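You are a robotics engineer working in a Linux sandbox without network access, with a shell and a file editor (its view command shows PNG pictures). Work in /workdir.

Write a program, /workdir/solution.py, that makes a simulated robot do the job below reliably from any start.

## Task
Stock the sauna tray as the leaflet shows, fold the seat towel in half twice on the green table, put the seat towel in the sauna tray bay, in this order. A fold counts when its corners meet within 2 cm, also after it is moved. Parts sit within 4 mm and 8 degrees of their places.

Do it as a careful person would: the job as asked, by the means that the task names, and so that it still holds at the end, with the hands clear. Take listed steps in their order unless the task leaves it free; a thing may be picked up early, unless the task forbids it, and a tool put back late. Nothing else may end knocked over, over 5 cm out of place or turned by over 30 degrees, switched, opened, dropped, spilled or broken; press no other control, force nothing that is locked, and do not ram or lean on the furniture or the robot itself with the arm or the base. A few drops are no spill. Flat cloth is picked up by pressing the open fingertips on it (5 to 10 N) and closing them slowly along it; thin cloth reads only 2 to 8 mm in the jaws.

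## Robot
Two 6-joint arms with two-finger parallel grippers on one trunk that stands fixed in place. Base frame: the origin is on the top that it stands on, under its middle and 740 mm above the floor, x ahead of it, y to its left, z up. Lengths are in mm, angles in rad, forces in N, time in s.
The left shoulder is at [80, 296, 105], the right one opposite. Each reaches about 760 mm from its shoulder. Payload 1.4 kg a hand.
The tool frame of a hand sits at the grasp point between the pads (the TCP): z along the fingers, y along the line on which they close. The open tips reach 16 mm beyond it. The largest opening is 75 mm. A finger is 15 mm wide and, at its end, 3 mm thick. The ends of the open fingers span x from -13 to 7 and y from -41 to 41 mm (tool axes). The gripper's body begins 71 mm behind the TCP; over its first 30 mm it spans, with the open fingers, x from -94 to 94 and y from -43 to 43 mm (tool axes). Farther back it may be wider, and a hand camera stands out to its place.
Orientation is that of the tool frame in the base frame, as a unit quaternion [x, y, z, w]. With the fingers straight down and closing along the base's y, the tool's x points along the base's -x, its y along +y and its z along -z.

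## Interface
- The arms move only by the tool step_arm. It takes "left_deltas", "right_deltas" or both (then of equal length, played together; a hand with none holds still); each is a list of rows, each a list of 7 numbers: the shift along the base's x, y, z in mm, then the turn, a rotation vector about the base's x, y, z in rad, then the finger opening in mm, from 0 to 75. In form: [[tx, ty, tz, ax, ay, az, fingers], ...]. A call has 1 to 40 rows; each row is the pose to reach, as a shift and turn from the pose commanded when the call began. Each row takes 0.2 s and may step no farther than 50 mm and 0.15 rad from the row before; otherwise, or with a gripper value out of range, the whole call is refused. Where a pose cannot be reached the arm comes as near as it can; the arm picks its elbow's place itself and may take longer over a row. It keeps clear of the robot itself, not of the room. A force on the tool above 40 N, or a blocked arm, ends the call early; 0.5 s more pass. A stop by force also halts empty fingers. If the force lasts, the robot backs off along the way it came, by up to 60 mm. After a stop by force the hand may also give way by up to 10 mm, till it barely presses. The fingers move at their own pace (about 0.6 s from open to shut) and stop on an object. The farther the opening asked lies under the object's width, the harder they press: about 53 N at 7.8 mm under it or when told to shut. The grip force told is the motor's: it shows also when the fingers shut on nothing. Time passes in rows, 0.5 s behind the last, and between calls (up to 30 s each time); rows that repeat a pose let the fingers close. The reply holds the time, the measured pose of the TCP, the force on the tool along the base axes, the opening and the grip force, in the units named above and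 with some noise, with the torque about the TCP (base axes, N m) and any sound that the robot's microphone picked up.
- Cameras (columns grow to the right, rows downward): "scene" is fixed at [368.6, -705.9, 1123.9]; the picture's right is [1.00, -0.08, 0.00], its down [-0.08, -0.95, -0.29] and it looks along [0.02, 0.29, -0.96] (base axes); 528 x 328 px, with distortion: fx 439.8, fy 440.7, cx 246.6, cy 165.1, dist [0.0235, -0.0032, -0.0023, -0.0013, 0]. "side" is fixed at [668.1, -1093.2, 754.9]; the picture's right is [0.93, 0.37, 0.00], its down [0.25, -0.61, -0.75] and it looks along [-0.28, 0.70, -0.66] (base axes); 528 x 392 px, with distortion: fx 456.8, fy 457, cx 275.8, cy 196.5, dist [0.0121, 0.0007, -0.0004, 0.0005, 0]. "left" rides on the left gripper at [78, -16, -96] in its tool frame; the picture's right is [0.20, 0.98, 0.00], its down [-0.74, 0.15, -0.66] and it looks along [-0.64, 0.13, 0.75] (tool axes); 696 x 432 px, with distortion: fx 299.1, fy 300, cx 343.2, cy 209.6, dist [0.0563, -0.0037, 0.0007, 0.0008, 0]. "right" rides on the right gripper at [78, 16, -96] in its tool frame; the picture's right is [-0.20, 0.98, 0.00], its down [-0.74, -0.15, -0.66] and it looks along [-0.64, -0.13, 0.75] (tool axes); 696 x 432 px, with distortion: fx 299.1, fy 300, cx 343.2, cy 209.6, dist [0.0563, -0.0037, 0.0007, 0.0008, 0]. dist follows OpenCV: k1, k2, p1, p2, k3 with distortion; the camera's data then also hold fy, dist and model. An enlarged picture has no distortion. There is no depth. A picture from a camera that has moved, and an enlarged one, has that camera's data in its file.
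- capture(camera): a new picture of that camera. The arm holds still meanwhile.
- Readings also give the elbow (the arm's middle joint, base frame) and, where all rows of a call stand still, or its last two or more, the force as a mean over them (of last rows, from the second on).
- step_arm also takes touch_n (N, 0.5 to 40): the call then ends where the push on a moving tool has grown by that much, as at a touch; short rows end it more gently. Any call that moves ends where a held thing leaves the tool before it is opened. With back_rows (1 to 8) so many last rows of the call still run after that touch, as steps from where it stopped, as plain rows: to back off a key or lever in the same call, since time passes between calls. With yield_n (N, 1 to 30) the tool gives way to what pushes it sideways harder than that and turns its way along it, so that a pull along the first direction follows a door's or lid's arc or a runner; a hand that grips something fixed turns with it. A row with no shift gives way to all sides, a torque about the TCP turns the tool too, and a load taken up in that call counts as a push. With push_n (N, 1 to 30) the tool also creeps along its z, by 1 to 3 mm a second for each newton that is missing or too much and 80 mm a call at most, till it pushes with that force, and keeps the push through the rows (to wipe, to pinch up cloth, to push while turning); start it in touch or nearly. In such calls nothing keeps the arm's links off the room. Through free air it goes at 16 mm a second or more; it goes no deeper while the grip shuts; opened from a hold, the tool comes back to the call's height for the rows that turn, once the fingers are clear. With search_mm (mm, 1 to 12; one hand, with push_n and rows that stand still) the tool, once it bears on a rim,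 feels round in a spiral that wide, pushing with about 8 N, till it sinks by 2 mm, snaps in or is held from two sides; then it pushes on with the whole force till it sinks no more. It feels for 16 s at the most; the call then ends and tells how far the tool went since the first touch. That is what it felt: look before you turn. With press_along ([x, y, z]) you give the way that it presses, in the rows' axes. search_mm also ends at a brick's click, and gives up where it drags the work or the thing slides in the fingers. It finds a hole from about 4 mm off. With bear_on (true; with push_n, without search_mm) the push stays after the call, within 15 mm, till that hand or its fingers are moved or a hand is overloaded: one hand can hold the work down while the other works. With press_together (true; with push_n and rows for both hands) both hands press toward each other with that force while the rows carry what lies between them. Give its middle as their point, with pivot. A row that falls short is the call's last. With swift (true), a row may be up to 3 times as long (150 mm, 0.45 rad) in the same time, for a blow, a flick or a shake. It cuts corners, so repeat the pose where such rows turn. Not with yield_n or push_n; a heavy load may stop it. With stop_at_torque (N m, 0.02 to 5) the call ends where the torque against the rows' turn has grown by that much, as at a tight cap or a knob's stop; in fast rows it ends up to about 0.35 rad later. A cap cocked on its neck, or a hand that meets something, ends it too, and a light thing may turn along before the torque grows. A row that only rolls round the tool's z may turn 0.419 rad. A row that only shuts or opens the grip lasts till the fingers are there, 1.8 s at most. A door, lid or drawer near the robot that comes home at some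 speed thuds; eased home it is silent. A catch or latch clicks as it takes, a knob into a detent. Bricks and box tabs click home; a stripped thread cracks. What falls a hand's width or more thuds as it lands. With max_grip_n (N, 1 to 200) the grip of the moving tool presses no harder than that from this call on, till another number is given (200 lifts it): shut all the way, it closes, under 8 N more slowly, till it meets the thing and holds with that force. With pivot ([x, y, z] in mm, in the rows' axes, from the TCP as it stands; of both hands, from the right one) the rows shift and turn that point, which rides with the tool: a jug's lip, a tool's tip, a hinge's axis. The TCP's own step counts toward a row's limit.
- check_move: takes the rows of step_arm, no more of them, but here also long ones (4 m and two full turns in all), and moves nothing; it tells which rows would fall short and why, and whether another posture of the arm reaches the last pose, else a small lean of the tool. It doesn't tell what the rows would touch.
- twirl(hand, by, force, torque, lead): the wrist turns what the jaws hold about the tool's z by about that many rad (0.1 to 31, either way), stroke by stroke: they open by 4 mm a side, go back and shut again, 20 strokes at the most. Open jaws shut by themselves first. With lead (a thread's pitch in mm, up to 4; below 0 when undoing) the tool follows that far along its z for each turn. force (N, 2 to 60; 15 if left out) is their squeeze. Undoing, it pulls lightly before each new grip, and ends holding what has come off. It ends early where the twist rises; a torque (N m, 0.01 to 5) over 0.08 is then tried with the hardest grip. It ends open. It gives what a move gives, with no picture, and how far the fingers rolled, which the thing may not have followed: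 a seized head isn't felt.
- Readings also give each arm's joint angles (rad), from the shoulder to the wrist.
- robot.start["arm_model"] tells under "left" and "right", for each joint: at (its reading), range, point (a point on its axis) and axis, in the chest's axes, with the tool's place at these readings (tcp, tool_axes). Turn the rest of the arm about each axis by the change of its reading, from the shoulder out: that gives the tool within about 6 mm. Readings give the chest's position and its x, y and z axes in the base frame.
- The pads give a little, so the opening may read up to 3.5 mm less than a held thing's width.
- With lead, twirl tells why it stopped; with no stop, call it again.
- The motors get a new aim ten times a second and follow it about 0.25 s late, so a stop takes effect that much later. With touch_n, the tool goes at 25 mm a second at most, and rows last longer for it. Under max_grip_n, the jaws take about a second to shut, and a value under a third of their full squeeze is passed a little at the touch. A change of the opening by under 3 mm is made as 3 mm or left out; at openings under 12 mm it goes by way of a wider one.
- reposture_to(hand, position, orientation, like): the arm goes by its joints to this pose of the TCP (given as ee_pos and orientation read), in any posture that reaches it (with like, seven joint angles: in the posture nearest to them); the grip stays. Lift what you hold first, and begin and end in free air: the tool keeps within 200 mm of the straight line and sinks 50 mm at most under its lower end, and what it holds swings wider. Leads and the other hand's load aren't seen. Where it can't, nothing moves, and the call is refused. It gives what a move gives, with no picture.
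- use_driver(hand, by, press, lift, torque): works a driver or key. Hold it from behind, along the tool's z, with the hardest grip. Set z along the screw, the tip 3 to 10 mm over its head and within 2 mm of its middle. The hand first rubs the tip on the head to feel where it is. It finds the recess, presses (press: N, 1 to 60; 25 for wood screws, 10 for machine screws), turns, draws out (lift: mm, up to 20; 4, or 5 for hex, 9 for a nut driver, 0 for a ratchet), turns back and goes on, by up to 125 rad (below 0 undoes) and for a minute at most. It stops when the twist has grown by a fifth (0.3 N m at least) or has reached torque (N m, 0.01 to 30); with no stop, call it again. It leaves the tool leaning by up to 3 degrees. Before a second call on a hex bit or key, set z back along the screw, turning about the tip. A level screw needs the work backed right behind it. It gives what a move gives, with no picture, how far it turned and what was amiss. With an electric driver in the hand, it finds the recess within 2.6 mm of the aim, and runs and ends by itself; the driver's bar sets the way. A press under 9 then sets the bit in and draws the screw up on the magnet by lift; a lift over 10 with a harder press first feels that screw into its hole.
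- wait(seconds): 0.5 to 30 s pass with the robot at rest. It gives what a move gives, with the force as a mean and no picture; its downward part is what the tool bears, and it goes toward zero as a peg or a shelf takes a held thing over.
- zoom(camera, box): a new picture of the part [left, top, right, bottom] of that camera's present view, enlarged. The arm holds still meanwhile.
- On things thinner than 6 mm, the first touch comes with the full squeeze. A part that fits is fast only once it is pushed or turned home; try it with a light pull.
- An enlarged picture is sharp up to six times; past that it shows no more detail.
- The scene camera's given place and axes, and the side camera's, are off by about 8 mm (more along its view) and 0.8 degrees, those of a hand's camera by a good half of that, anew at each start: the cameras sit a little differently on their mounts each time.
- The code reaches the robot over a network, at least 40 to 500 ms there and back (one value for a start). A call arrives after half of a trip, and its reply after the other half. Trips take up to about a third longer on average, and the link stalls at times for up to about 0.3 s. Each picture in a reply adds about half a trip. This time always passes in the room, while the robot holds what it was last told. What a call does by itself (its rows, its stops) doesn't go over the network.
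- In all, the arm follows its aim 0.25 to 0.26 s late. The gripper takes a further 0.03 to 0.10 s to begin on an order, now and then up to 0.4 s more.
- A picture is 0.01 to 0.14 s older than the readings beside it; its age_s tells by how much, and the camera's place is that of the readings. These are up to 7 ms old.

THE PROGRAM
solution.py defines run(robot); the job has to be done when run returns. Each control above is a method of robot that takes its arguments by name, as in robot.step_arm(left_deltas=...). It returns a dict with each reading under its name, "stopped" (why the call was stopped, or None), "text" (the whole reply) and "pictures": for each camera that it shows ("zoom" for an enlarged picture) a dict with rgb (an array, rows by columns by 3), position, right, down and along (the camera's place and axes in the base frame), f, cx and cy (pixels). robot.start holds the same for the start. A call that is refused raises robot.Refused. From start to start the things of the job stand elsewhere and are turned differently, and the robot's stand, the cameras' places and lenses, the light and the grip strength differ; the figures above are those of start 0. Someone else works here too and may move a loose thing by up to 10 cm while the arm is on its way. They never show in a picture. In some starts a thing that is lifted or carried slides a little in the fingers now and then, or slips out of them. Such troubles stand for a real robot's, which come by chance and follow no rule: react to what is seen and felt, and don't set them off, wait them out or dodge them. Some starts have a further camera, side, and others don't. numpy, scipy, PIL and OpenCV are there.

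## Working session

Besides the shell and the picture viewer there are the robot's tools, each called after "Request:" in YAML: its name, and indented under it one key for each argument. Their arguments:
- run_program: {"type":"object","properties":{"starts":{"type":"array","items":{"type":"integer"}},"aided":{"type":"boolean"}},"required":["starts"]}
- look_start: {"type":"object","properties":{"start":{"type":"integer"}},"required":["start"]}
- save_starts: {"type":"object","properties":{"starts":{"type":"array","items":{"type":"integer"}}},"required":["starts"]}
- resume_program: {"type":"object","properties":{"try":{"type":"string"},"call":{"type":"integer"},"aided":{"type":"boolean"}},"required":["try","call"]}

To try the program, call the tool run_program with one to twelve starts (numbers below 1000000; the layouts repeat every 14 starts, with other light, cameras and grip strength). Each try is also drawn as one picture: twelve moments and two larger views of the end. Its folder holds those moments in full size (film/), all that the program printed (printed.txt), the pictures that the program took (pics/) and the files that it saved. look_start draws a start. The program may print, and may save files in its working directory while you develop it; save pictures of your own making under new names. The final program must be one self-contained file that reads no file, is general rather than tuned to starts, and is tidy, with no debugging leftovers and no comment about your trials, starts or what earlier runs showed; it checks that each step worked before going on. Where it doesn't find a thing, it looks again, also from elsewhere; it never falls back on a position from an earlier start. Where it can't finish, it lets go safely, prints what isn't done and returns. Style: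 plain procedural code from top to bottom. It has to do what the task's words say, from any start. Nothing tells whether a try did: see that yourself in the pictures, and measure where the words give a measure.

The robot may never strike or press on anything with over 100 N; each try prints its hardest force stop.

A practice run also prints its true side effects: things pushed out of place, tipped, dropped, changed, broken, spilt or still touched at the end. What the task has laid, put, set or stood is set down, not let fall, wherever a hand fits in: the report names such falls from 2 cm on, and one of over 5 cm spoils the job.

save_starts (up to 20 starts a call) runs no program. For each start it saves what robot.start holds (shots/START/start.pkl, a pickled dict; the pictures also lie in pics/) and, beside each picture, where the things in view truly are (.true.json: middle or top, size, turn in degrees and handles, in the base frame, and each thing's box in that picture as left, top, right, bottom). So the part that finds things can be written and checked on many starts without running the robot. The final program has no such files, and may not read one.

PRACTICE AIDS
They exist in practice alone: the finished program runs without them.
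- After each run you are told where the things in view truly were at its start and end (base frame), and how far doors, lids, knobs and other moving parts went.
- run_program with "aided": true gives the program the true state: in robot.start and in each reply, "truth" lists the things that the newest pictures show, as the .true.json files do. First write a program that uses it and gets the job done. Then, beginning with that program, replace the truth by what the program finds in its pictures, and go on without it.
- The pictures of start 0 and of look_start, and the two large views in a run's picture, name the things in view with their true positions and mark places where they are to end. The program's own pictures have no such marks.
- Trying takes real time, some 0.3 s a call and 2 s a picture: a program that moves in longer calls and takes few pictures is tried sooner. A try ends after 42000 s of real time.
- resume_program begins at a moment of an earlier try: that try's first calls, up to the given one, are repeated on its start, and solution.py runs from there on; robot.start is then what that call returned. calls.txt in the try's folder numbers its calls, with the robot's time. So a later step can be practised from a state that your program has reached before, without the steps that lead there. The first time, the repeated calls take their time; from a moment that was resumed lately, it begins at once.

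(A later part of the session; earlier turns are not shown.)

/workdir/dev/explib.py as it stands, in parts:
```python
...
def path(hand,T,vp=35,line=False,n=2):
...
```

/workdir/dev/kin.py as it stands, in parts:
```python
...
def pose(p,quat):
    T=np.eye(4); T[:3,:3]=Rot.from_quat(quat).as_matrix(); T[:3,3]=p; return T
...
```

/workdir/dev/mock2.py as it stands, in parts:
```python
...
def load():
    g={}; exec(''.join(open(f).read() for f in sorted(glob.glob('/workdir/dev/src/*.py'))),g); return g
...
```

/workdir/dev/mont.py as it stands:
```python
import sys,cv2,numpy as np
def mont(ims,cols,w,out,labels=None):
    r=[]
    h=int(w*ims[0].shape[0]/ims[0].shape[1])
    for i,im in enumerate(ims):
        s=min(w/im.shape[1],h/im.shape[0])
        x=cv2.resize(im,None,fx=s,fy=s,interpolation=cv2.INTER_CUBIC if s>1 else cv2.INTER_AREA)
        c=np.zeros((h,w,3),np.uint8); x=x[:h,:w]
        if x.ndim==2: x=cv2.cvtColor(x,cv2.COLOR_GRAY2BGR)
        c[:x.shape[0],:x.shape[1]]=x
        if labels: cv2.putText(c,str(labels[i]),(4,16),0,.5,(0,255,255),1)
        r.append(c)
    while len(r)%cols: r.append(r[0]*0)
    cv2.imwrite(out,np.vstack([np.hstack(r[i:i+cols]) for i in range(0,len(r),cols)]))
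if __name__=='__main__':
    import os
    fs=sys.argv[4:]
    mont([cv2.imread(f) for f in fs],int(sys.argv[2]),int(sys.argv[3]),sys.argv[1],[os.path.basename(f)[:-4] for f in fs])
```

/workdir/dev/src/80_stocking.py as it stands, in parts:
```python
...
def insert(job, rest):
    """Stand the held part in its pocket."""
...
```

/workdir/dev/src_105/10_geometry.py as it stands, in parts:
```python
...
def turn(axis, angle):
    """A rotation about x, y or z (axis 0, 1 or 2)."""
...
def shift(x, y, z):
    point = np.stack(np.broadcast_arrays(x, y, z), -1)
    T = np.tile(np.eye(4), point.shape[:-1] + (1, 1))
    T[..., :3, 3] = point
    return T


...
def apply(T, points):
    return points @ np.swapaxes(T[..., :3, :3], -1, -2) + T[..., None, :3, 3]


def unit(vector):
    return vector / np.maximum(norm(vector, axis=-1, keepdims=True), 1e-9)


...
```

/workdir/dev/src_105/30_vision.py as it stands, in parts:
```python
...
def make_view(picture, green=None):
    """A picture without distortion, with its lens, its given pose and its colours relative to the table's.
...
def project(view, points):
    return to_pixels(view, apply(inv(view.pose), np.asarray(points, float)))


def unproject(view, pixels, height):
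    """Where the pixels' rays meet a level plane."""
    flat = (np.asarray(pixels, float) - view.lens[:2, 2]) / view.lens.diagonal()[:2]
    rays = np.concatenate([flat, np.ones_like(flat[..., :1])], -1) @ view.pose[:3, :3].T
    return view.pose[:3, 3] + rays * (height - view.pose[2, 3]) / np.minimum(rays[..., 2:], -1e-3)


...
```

View /workdir/tmp/m.png

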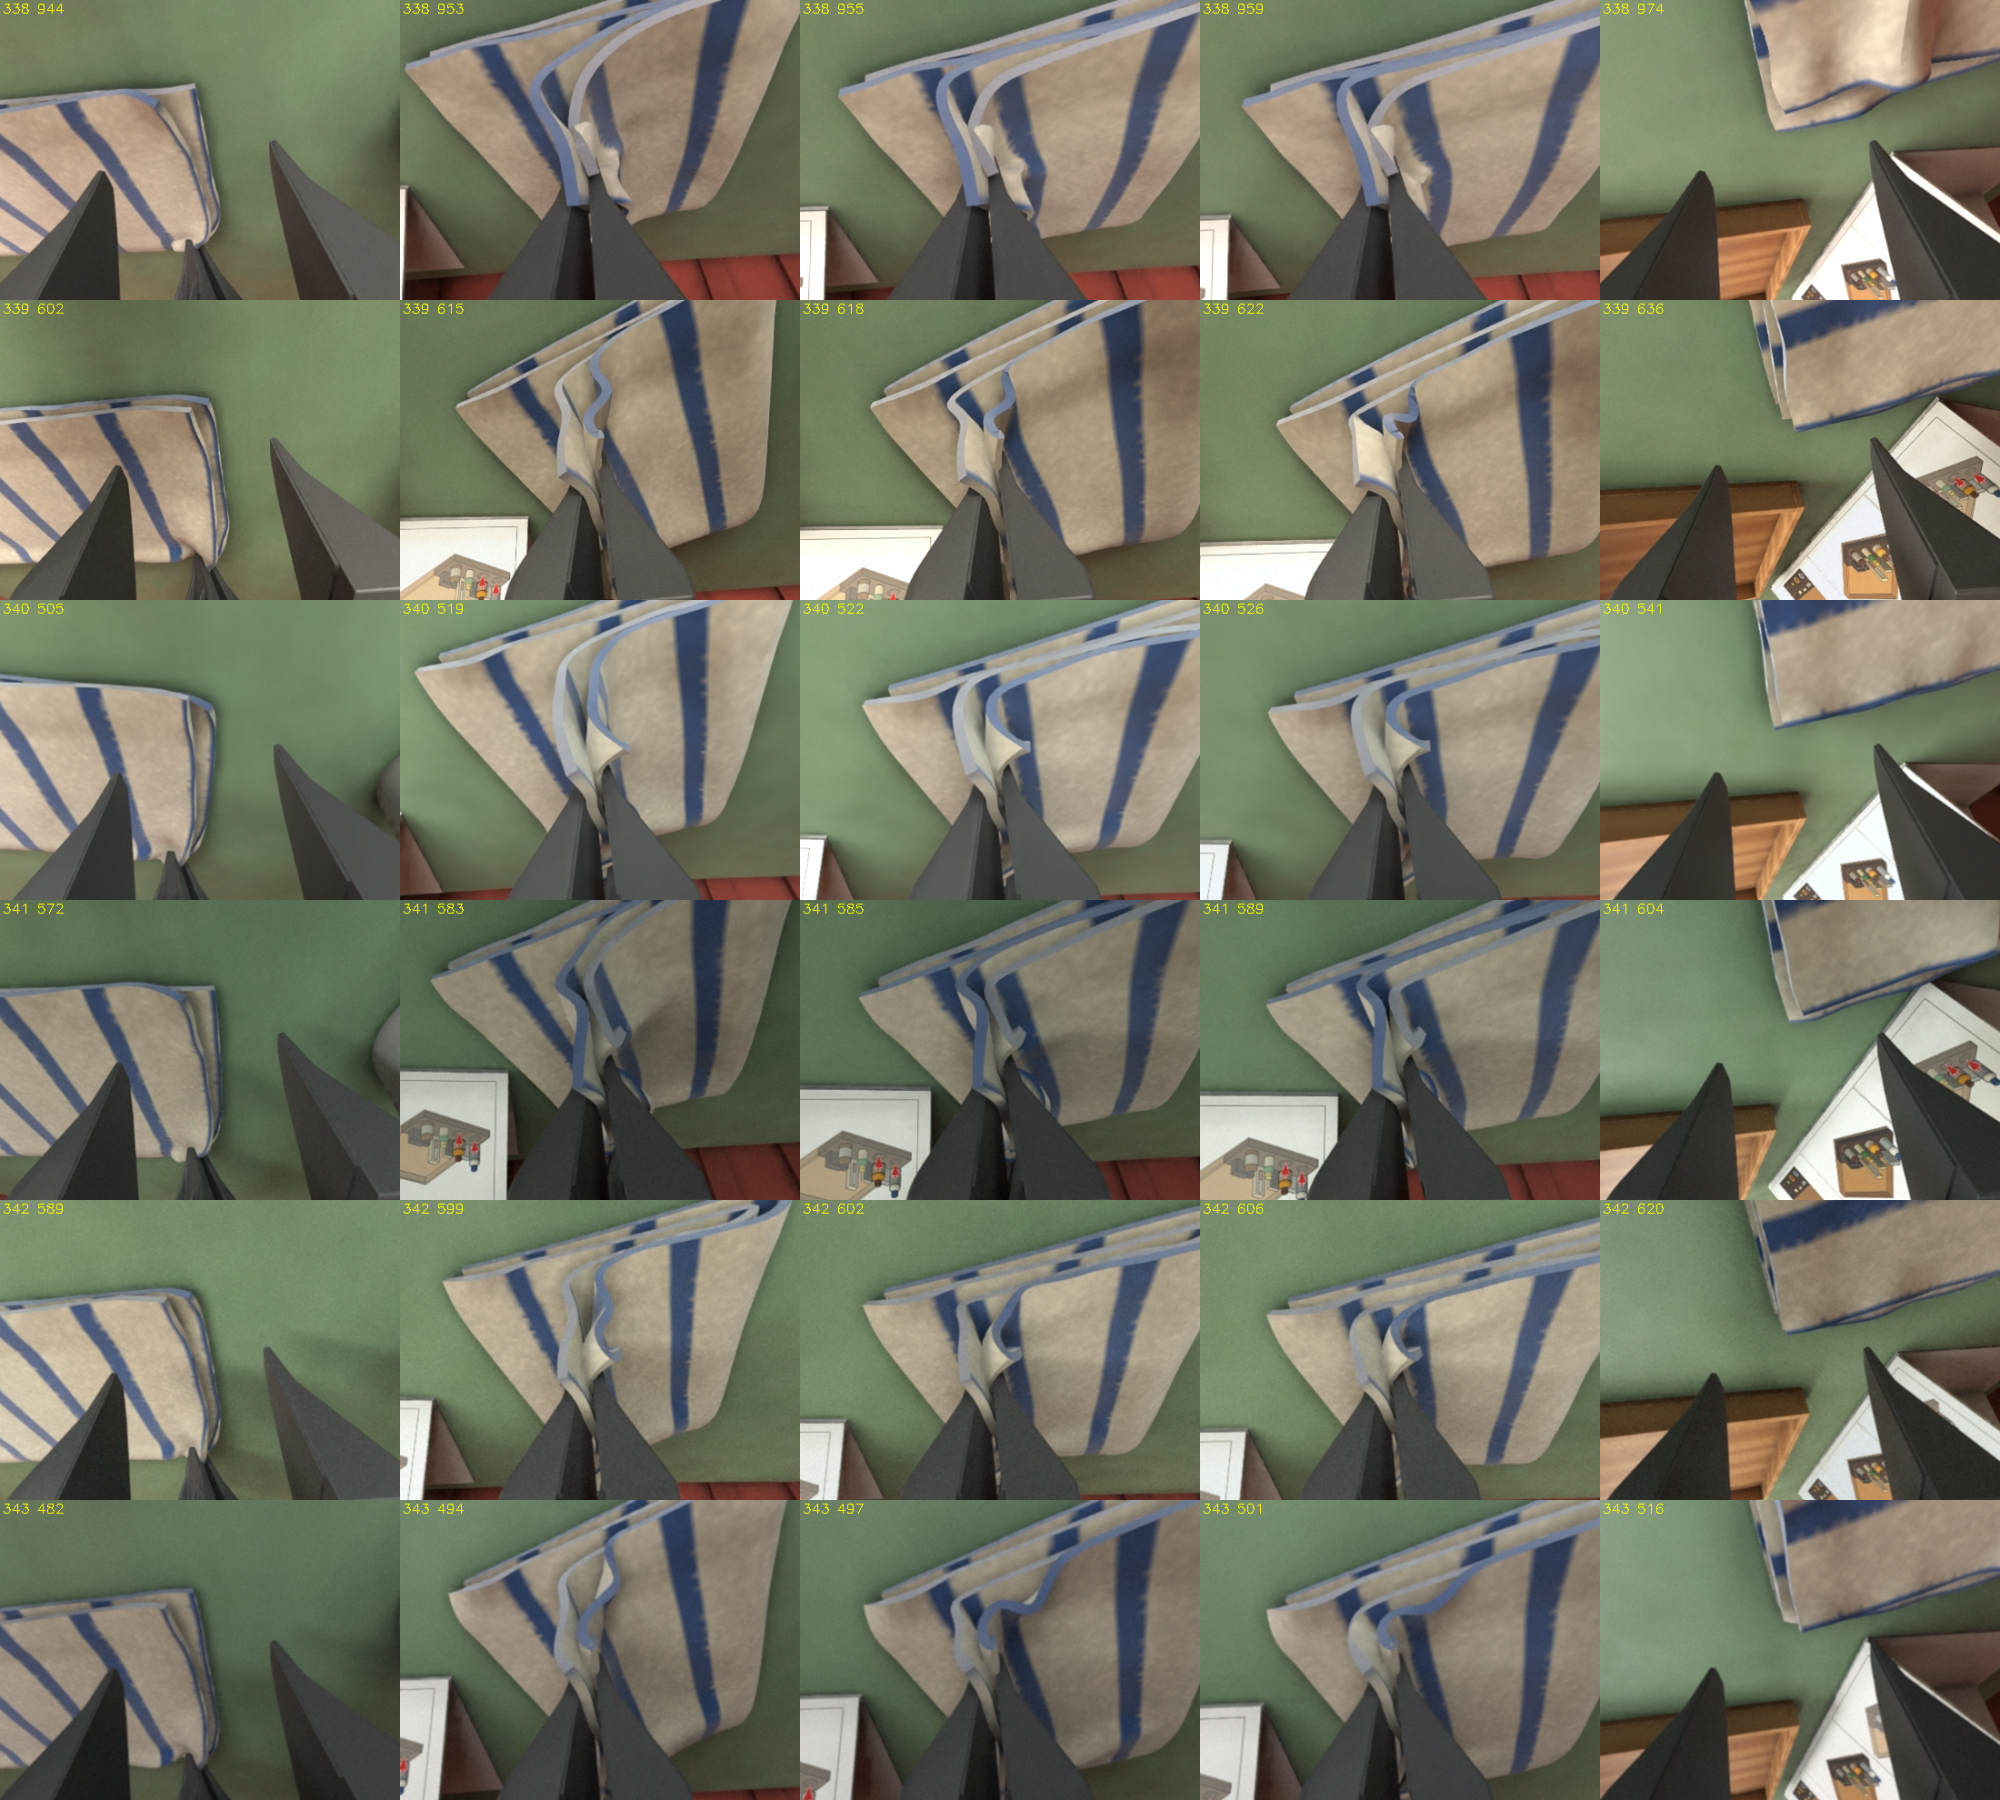

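```bash
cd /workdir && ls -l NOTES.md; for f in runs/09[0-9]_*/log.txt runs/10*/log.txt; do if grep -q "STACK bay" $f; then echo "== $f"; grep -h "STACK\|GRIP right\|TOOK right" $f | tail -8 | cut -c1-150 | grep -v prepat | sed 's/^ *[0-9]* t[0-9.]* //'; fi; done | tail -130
```

```text
-rw-r--r-- 1 agent agent 11741 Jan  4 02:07 NOTES.md
== runs/091_start207/log.txt
STACK fold1 top-bottom near 11 9 12 far 8 5 1
TOOK right [0 3] 12 3 -18 | 16 4 15 gap 6.5
GRIP right [0 1 2 3] 11 2 -21 | 20 -56 35 | 26 -50 35 | 15 4 12 gap 6.2
STACK fold2 -4 -5 3 | 4 0 5 | 4 4 13 | -4 0 31 max 12
TOOK right [0 1 2 3] -37 -2 -13 | -30 -11 14 | -21 -4 22 | -33 4 -27 gap 12.0
GRIP right [0 1 2 3] -32 -0 -13 | -19 -10 23 | -11 -2 23 | -28 5 -26 gap 11.2
STACK bay -7 -2 9 | 6 1 13 | 5 4 19 | -4 -3 32 max 13
== runs/097_start207/log.txt
STACK fold1 top-bottom near 11 9 12 far 8 5 1
TOOK right [0 3] 6 0 -17 | 17 4 15 gap 7.3
GRIP right [0 1 2 3] 6 1 -19 | 20 -57 35 | 26 -50 36 | 16 5 12 gap 7.0
STACK fold2 -4 -5 3 | 3 -1 4 | 8 9 14 | -7 -3 28 max 19
TOOK right [0 1 2 3] -47 -3 -8 | -36 -13 14 | -28 -6 23 | -34 2 -30 gap 12.2
GRIP right [0 1 2 3] -43 -1 -7 | -28 -11 22 | -21 -4 26 | -31 4 -28 gap 10.7
STACK bay -4 1 9 | 6 0 14 | 7 8 20 | -9 -9 29 max 23
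== runs/098_start207/log.txt
STACK fold1 top-bottom near 11 9 12 far 8 5 1
TOOK right [0 3] 8 0 -18 | 17 5 13 gap 7.8
GRIP right [0 1 2 3] 5 0 -19 | 20 -54 35 | 26 -48 36 | 14 4 11 gap 7.5
STACK fold2 -2 -5 3 | 6 0 5 | 5 5 14 | -9 -0 31 max 15
TOOK right [0 1 2 3] -49 -1 -9 | -40 -18 13 | -29 -15 23 | -40 7 -26 gap 13.5
GRIP right [0 1 2 3] -46 -2 -6 | -32 -13 26 | -21 -5 32 | -36 7 -24 gap 10.9
STACK bay -4 -3 9 | 7 1 13 | 4 6 20 | -6 -4 33 max 14
== runs/100_start207/log.txt
STACK fold1 top-bottom near 12 -3 5 far 12 2 4
TOOK right [0 3] 18 8 -16 | 7 20 12 gap 6.8
GRIP right [0 1 2 3] 18 -3 -19 | 32 -50 31 | 34 -40 34 | 7 18 9 gap 6.0
STACK fold2 -5 -0 3 | 6 2 6 | 5 -1 13 | -7 -1 23 max 13
TOOK right [0 1 2 3] -42 -11 8 | -41 -14 19 | -30 -10 25 | -35 -5 -1 gap 13.0
GRIP right [0 1 2 3] -38 -12 9 | -35 -17 24 | -20 -14 29 | -31 -2 -3 gap 12.5
STACK bay -6 0 9 | 5 -1 12 | 6 1 19 | -5 -1 26 max 12
== runs/100_start225/log.txt
STACK fold1 top-bottom near 9 -4 5 far 8 -2 5
TOOK right [0 3] 23 2 -22 | 16 17 8 gap 6.8
GRIP right [0 1 2 3] 20 -4 -24 | 33 -55 27 | 32 -47 33 | 18 14 7 gap 6.2
STACK fold2 -1 4 3 | 7 2 8 | 4 -4 13 | -9 -2 23 max 16
TOOK right [0 1 2 3] -44 -17 1 | -47 -20 11 | -39 -17 23 | -38 -7 -9 gap 12.1
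GRIP right [0 1 2 3] -43 -16 11 | -41 -24 27 | -32 -18 37 | -36 -7 -2 gap 11.4
STACK bay -2 6 9 | 5 2 14 | 4 -2 19 | -7 -6 24 max 13
== runs/100_start227/log.txt
STACK fold1 top-bottom near 12 -3 4 far 12 2 4
TOOK right [0 3] 18 9 -16 | 14 18 12 gap 7.1
GRIP right [0 1 2 3] 18 -2 -20 | 34 -52 29 | 36 -43 33 | 16 14 11 gap 6.5
STACK fold2 -4 0 3 | 6 1 7 | 6 -1 13 | -7 -1 24 max 13
TOOK right [0 1 2 3] -43 -18 7 | -42 -18 18 | -32 -13 24 | -43 -6 -24 gap 12.1
GRIP right [0 1 2 3] -37 -18 9 | -34 -22 25 | -22 -16 30 | -40 -4 -21 gap 11.2
STACK bay -7 -2 9 | 5 1 13 | 7 3 20 | -5 -2 26 max 15
== runs/100_start230/log.txt
STACK fold1 top-bottom near 17 -4 7 far 0 0 0
TOOK right [0 3] 22 13 -12 | 7 20 13 gap 7.2
GRIP right [0 2 3] 29 -6 -20 | 36 -45 33 | 11 15 11 gap 6.4
STACK fold2 -5 2 3 | 8 5 4 | 3 -6 16 | -7 -1 23 max 16
TOOK right [0 1 2 3] -48 -13 -1 | -42 -28 16 | -30 -17 23 | -41 -3 -28 gap 11.8
GRIP right [0 1 2 3] -44 -14 1 | -34 -27 23 | -24 -20 29 | -39 -3 -26 gap 11.1
STACK bay -6 1 9 | 6 2 13 | 4 -3 20 | -4 1 28 max 12
== runs/100_start232/log.txt
STACK fold1 top-bottom near 12 -9 5 far 12 3 1
TOOK right [0 3] 23 -4 -22 | 17 6 9 gap 5.9
GRIP right [0 1 2 3] 23 -10 -21 | 29 -54 31 | 31 -44 32 | 18 4 8 gap 5.9
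STACK fold2 -3 1 3 | 9 3 6 | 5 -6 14 | -10 2 25 max 20
TOOK right [0 1 2 3] -44 -9 -3 | -38 -26 13 | -24 -20 20 | -31 5 -25 gap 11.7
GRIP right [0 1 2 3] -42 -7 3 | -34 -19 26 | -23 -14 27 | -30 7 -21 gap 11.0
STACK bay -4 3 9 | 8 3 13 | 6 -4 19 | -10 -2 29 max 18
== runs/100_start234/log.txt
STACK fold1 top-bottom near 10 -6 6 far 9 2 2
TOOK right [0 3] 27 4 -19 | 18 16 10 gap 6.5
GRIP right [0 1 2 3] 26 -9 -21 | 33 -54 30 | 35 -47 33 | 18 14 9 gap 6.2
STACK fold2 -2 1 3 | 6 2 7 | 6 -2 12 | -9 -0 23 max 16
TOOK right [0 1 2 3] -45 -20 2 | -45 -19 14 | -36 -15 23 | -41 -7 -28 gap 12.1
GRIP right [0 1 2 3] -44 -17 12 | -41 -21 29 | -28 -18 33 | -42 -4 -20 gap 11.2
STACK bay -4 3 9 | 5 1 14 | 5 -1 20 | -7 -2 27 max 13
== runs/100_start313/log.txt
STACK fold1 top-bottom near 12 -4 15 far 8 -0 2
TOOK right [1 2] 22 11 10 | 18 -0 -17 gap 6.2
GRIP right [0 1 2 3] 33 -43 33 | 17 8 2 | 14 -2 -17 | 34 -50 30 gap 6.0
STACK fold2 -0 4 3 | 9 2 6 | 5 -4 14 | -14 -1 25 max 24
TOOK right [0 1 2 3] -25 -10 24 | -24 3 -33 | -38 -7 -3 | -35 -16 15 gap 12.0
GRIP right [0 1 2 3] -24 -4 29 | -23 6 -34 | -39 -1 -2 | -32 -10 21 gap 11.3
STACK bay 2 9 9 | 4 -7 14 | 7 6 14 | -13 -8 27 max 25
== runs/100_start321/log.txt
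STACK fold1 top-bottom near 10 -0 13 far 10 -1 6
TOOK right [0 3] 6 4 -20 | 14 20 12 gap 6.2
GRIP right [0 1 2 3] 4 2 -19 | 30 -51 26 | 31 -43 33 | 14 17 12 gap 5.8
STACK fold2 -2 3 3 | 7 2 8 | 4 -2 13 | -9 -3 28 max 17
TOOK right [0 1 2 3] -42 -17 6 | -44 -15 16 | -35 -9 26 | -35 -5 -6 gap 12.2
GRIP right [0 1 2 3] -39 -13 9 | -40 -16 22 | -29 -8 35 | -32 -0 -8 gap 11.5
STACK bay -3 5 9 | 4 1 15 | 6 -2 20 | -7 -3 27 max 13
```

```bash
cd /workdir && cat > dev/t193.py <<'E'
import sys,glob,os,cv2,json,numpy as np
sys.path.insert(0,'/workdir/dev')
from mock2 import load
from mont import mont
globals().update(load())
ims=[]
for run in sys.argv[1:]:
    f=sorted(glob.glob('/workdir/runs/%s/pics/*_right.png'%run),key=lambda f:int(os.path.basename(f).split('_')[0]))[-1]
    v=make_view(dict(json.load(open(f[:-3]+'json')),rgb=cv2.imread(f)[:,:,::-1].copy()))
    m=(~v.bare)&(v.colour[...,0]+v.colour[...,1]>0.25); m[175:]=0; m[:,:270]=0; m[:,420:]=0
    m=cv2.morphologyEx(np.uint8(m),cv2.MORPH_OPEN,np.ones((3,3)))
    px=np.argwhere(m)[:,::-1]; c=px[(px@[-0.4,1]).argmax()]
    p=unproject(v,c,12); ray=unit(p-v.pose[:3,3]); 
    x0,y0=c[0]-50,max(c[1]-100,0)
    im=cv2.resize(np.uint8(v.rgb[y0:y0+120,x0:x0+160,::-1]),None,fx=3,fy=3,interpolation=cv2.INTER_CUBIC)
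    q=(project(v,np.array([p+[0,0,-12],p+[0,0,12]]))-[x0,y0])*3-[60,0]
    cv2.arrowedLine(im,tuple(np.int32(q[0])),tuple(np.int32(q[1])),(0,0,255),1)
    s=3*v.lens[0,0]/norm(p-v.pose[:3,3])*10; cv2.line(im,(10,345),(10+int(s),345),(255,255,255),2)
    cv2.putText(im,run[-3:],(2,16),0,0.6,(0,255,255),2); ims.append(im)
mont(ims,4,480,'/workdir/tmp/m.png')
E
python dev/t193.py 105_start3{38,39,40,41,42,43} 103_start33{3,0,1,2,6,7} 101_start32{2,3,4,5,6,7,8,9}
```

```text
(no output)
```

View /workdir/tmp/m.png

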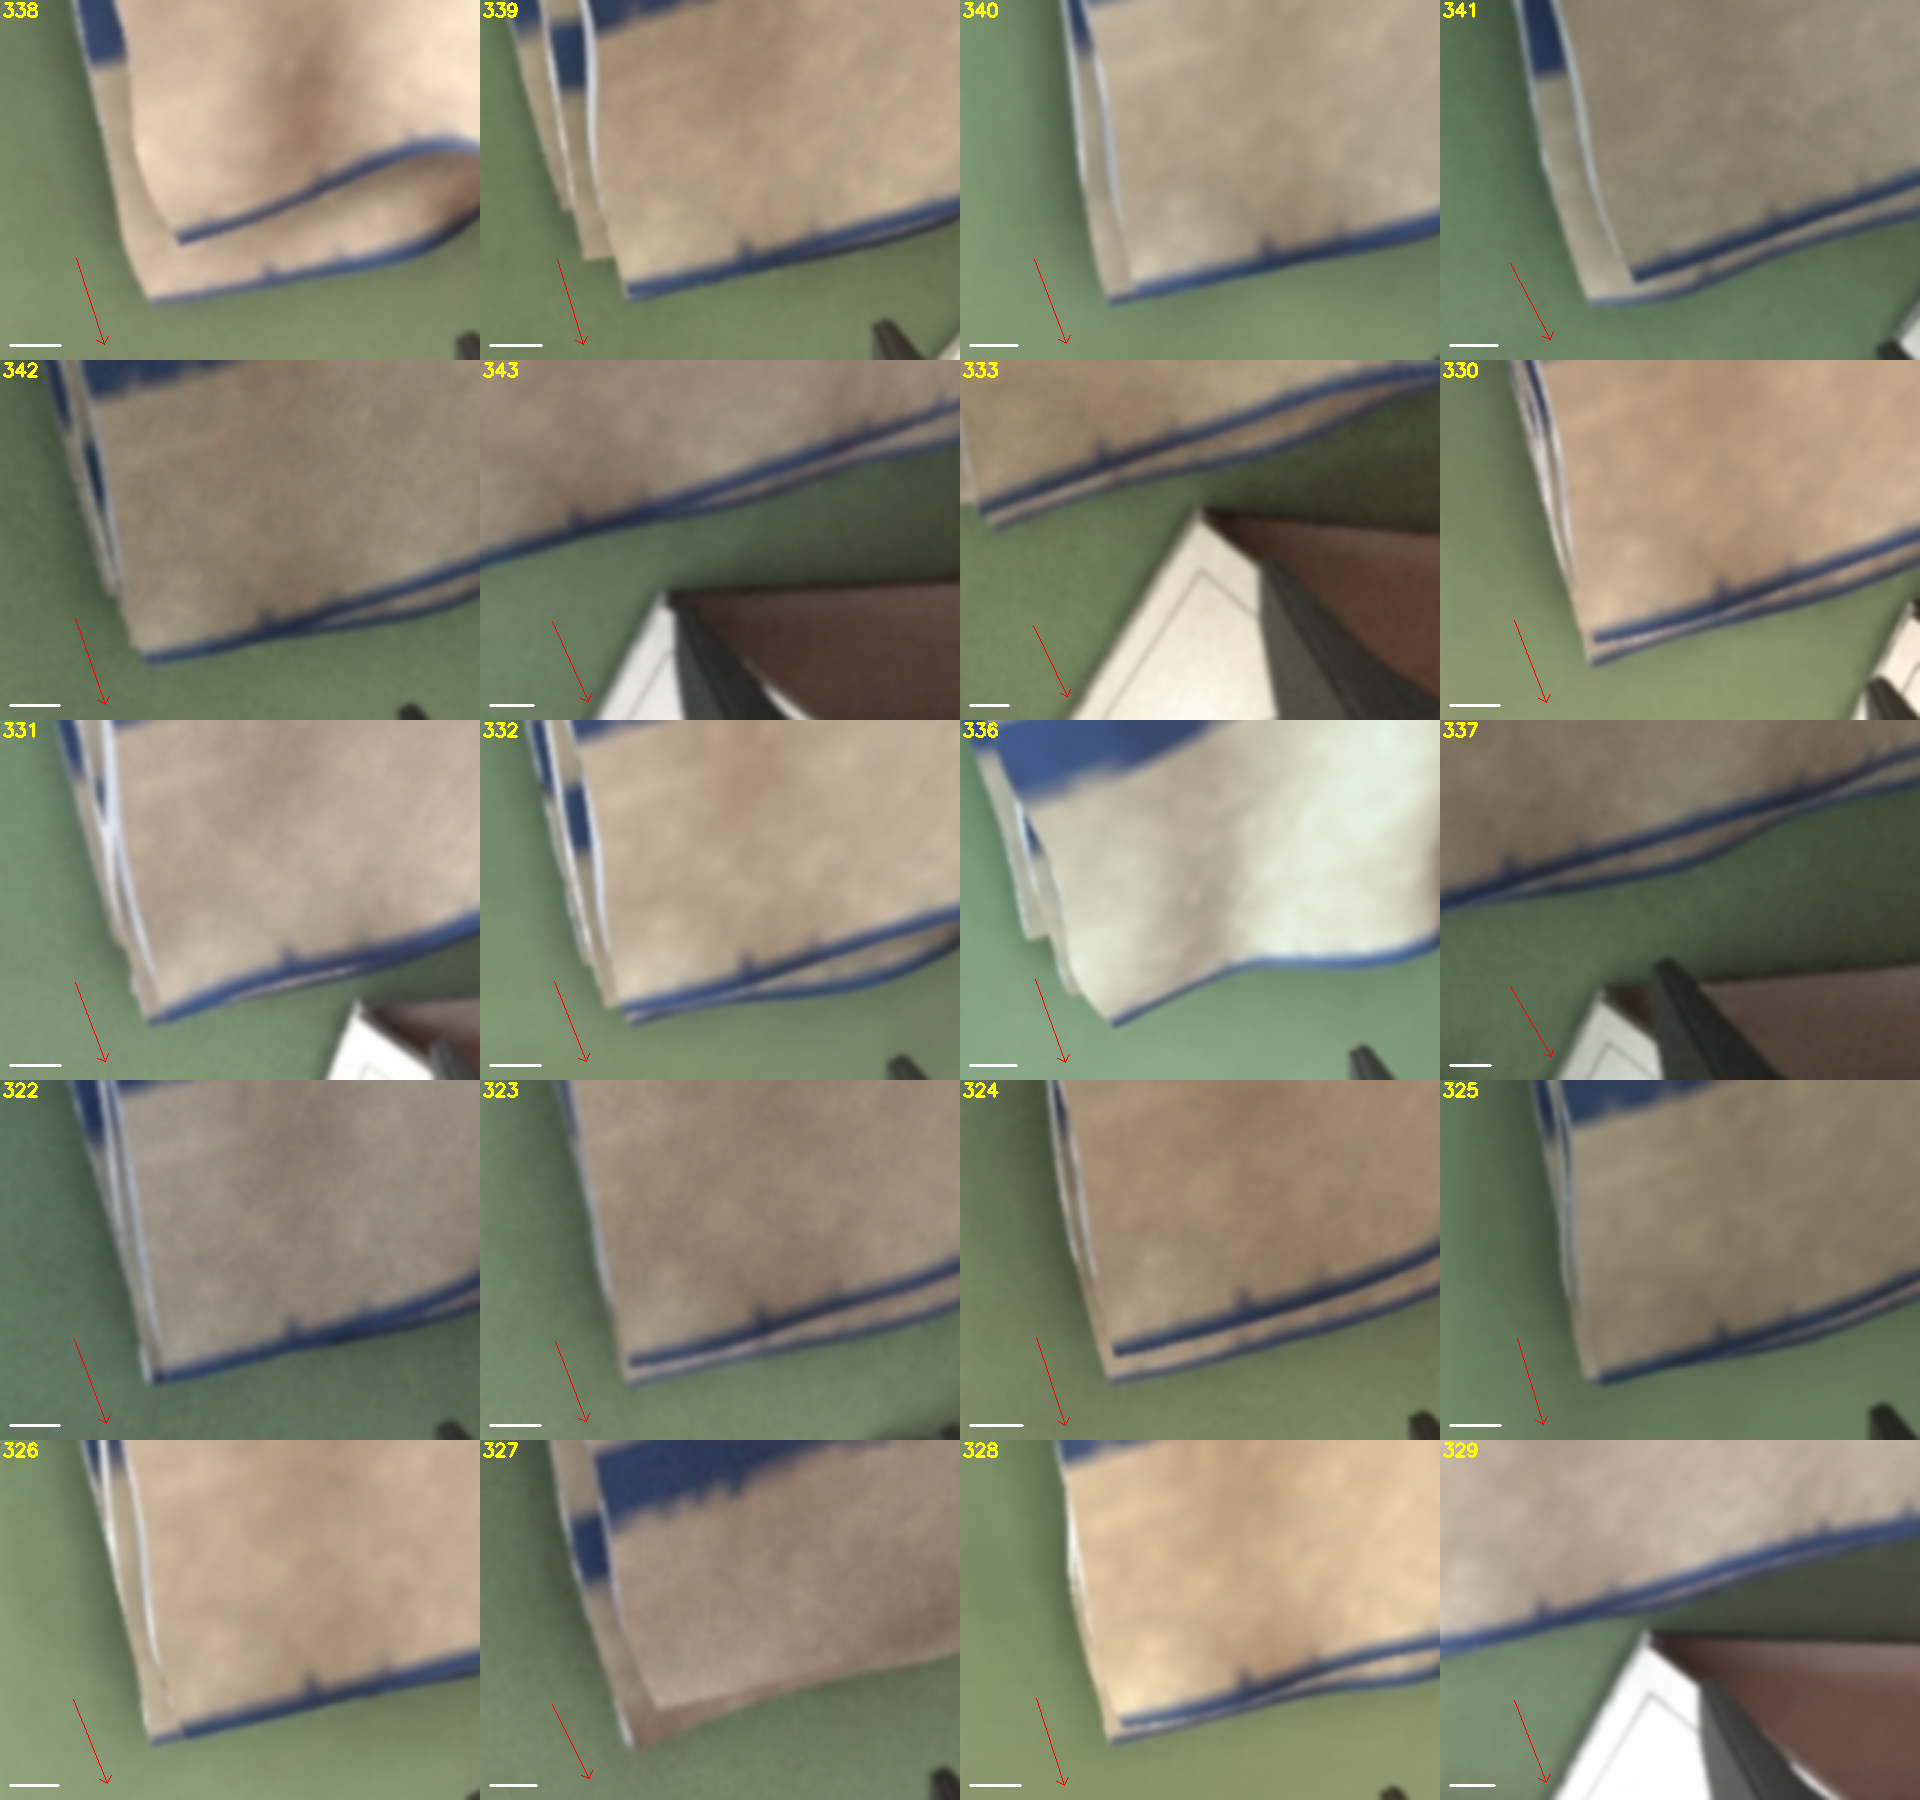

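```bash
cd /workdir && cat > dev/t194.py <<'E'
import sys,glob,os,cv2,json,numpy as np
sys.path.insert(0,'/workdir/dev')
from mock2 import load
from mont import mont
globals().update(load())
num=lambda f:int(os.path.basename(f).split('_')[0])
def V(f,green=None): return make_view(dict(json.load(open(f[:-3]+'json')),rgb=cv2.imread(f)[:,:,::-1].copy()),green)
UV={322:(-3.1,-3.9),323:(-.3,-3.2),324:(-3.1,-6.7),325:(1.4,-5),326:(-1,-1),327:(-.7,-13.5),328:(-2.4,-8.1),329:(-.3,-1.7),338:(-3.5,-7.7),339:(7.4,7.4),340:(-1,-5.2),341:(-.7,-7.1),342:(3.6,2.1),343:(3.5,3.5),333:(7,6)}
ims=[]
for run in sys.argv[1:]:
    fs=sorted(glob.glob('/workdir/runs/%s/pics/*.png'%run),key=num)
    R=[f for f in fs if f.endswith('right.png')]
    z=[f for f in fs if f.endswith('zoom.png') and num(f)>num(R[-2])][0]
    v=V(z); c=unproject(v,v.size/2,12)
    fr=shift(*c)@turn(2,-0.4)@shift(-125,135,0)@np.diag([.55,-.55,1,1])
    H=v.lens@(inv(v.pose)@fr)[:3,[0,1,3]]
    im=cv2.warpPerspective(cv2.imread(z),H,(455,490),flags=cv2.WARP_INVERSE_MAP|cv2.INTER_CUBIC)
    up=apply(inv(fr),unproject(v,project(v,c[None]+[0,0,20]),12))[0,:2]-apply(inv(fr),c[None])[0,:2]
    cv2.arrowedLine(im,(30,460),tuple(np.int32([30,460]+up)),(0,0,255),1)
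    cv2.putText(im,run[-3:]+' '+str(UV.get(int(run[-3:]),'')),(2,16),0,0.6,(0,255,255),2); ims.append(im)
mont(ims,4,455,'/workdir/tmp/m.png')
E
python dev/t194.py 105_start3{39,43,42} 103_start333 105_start3{38,40,41} 101_start32{7,8,4,6,9}
```

```text
(no output)
```

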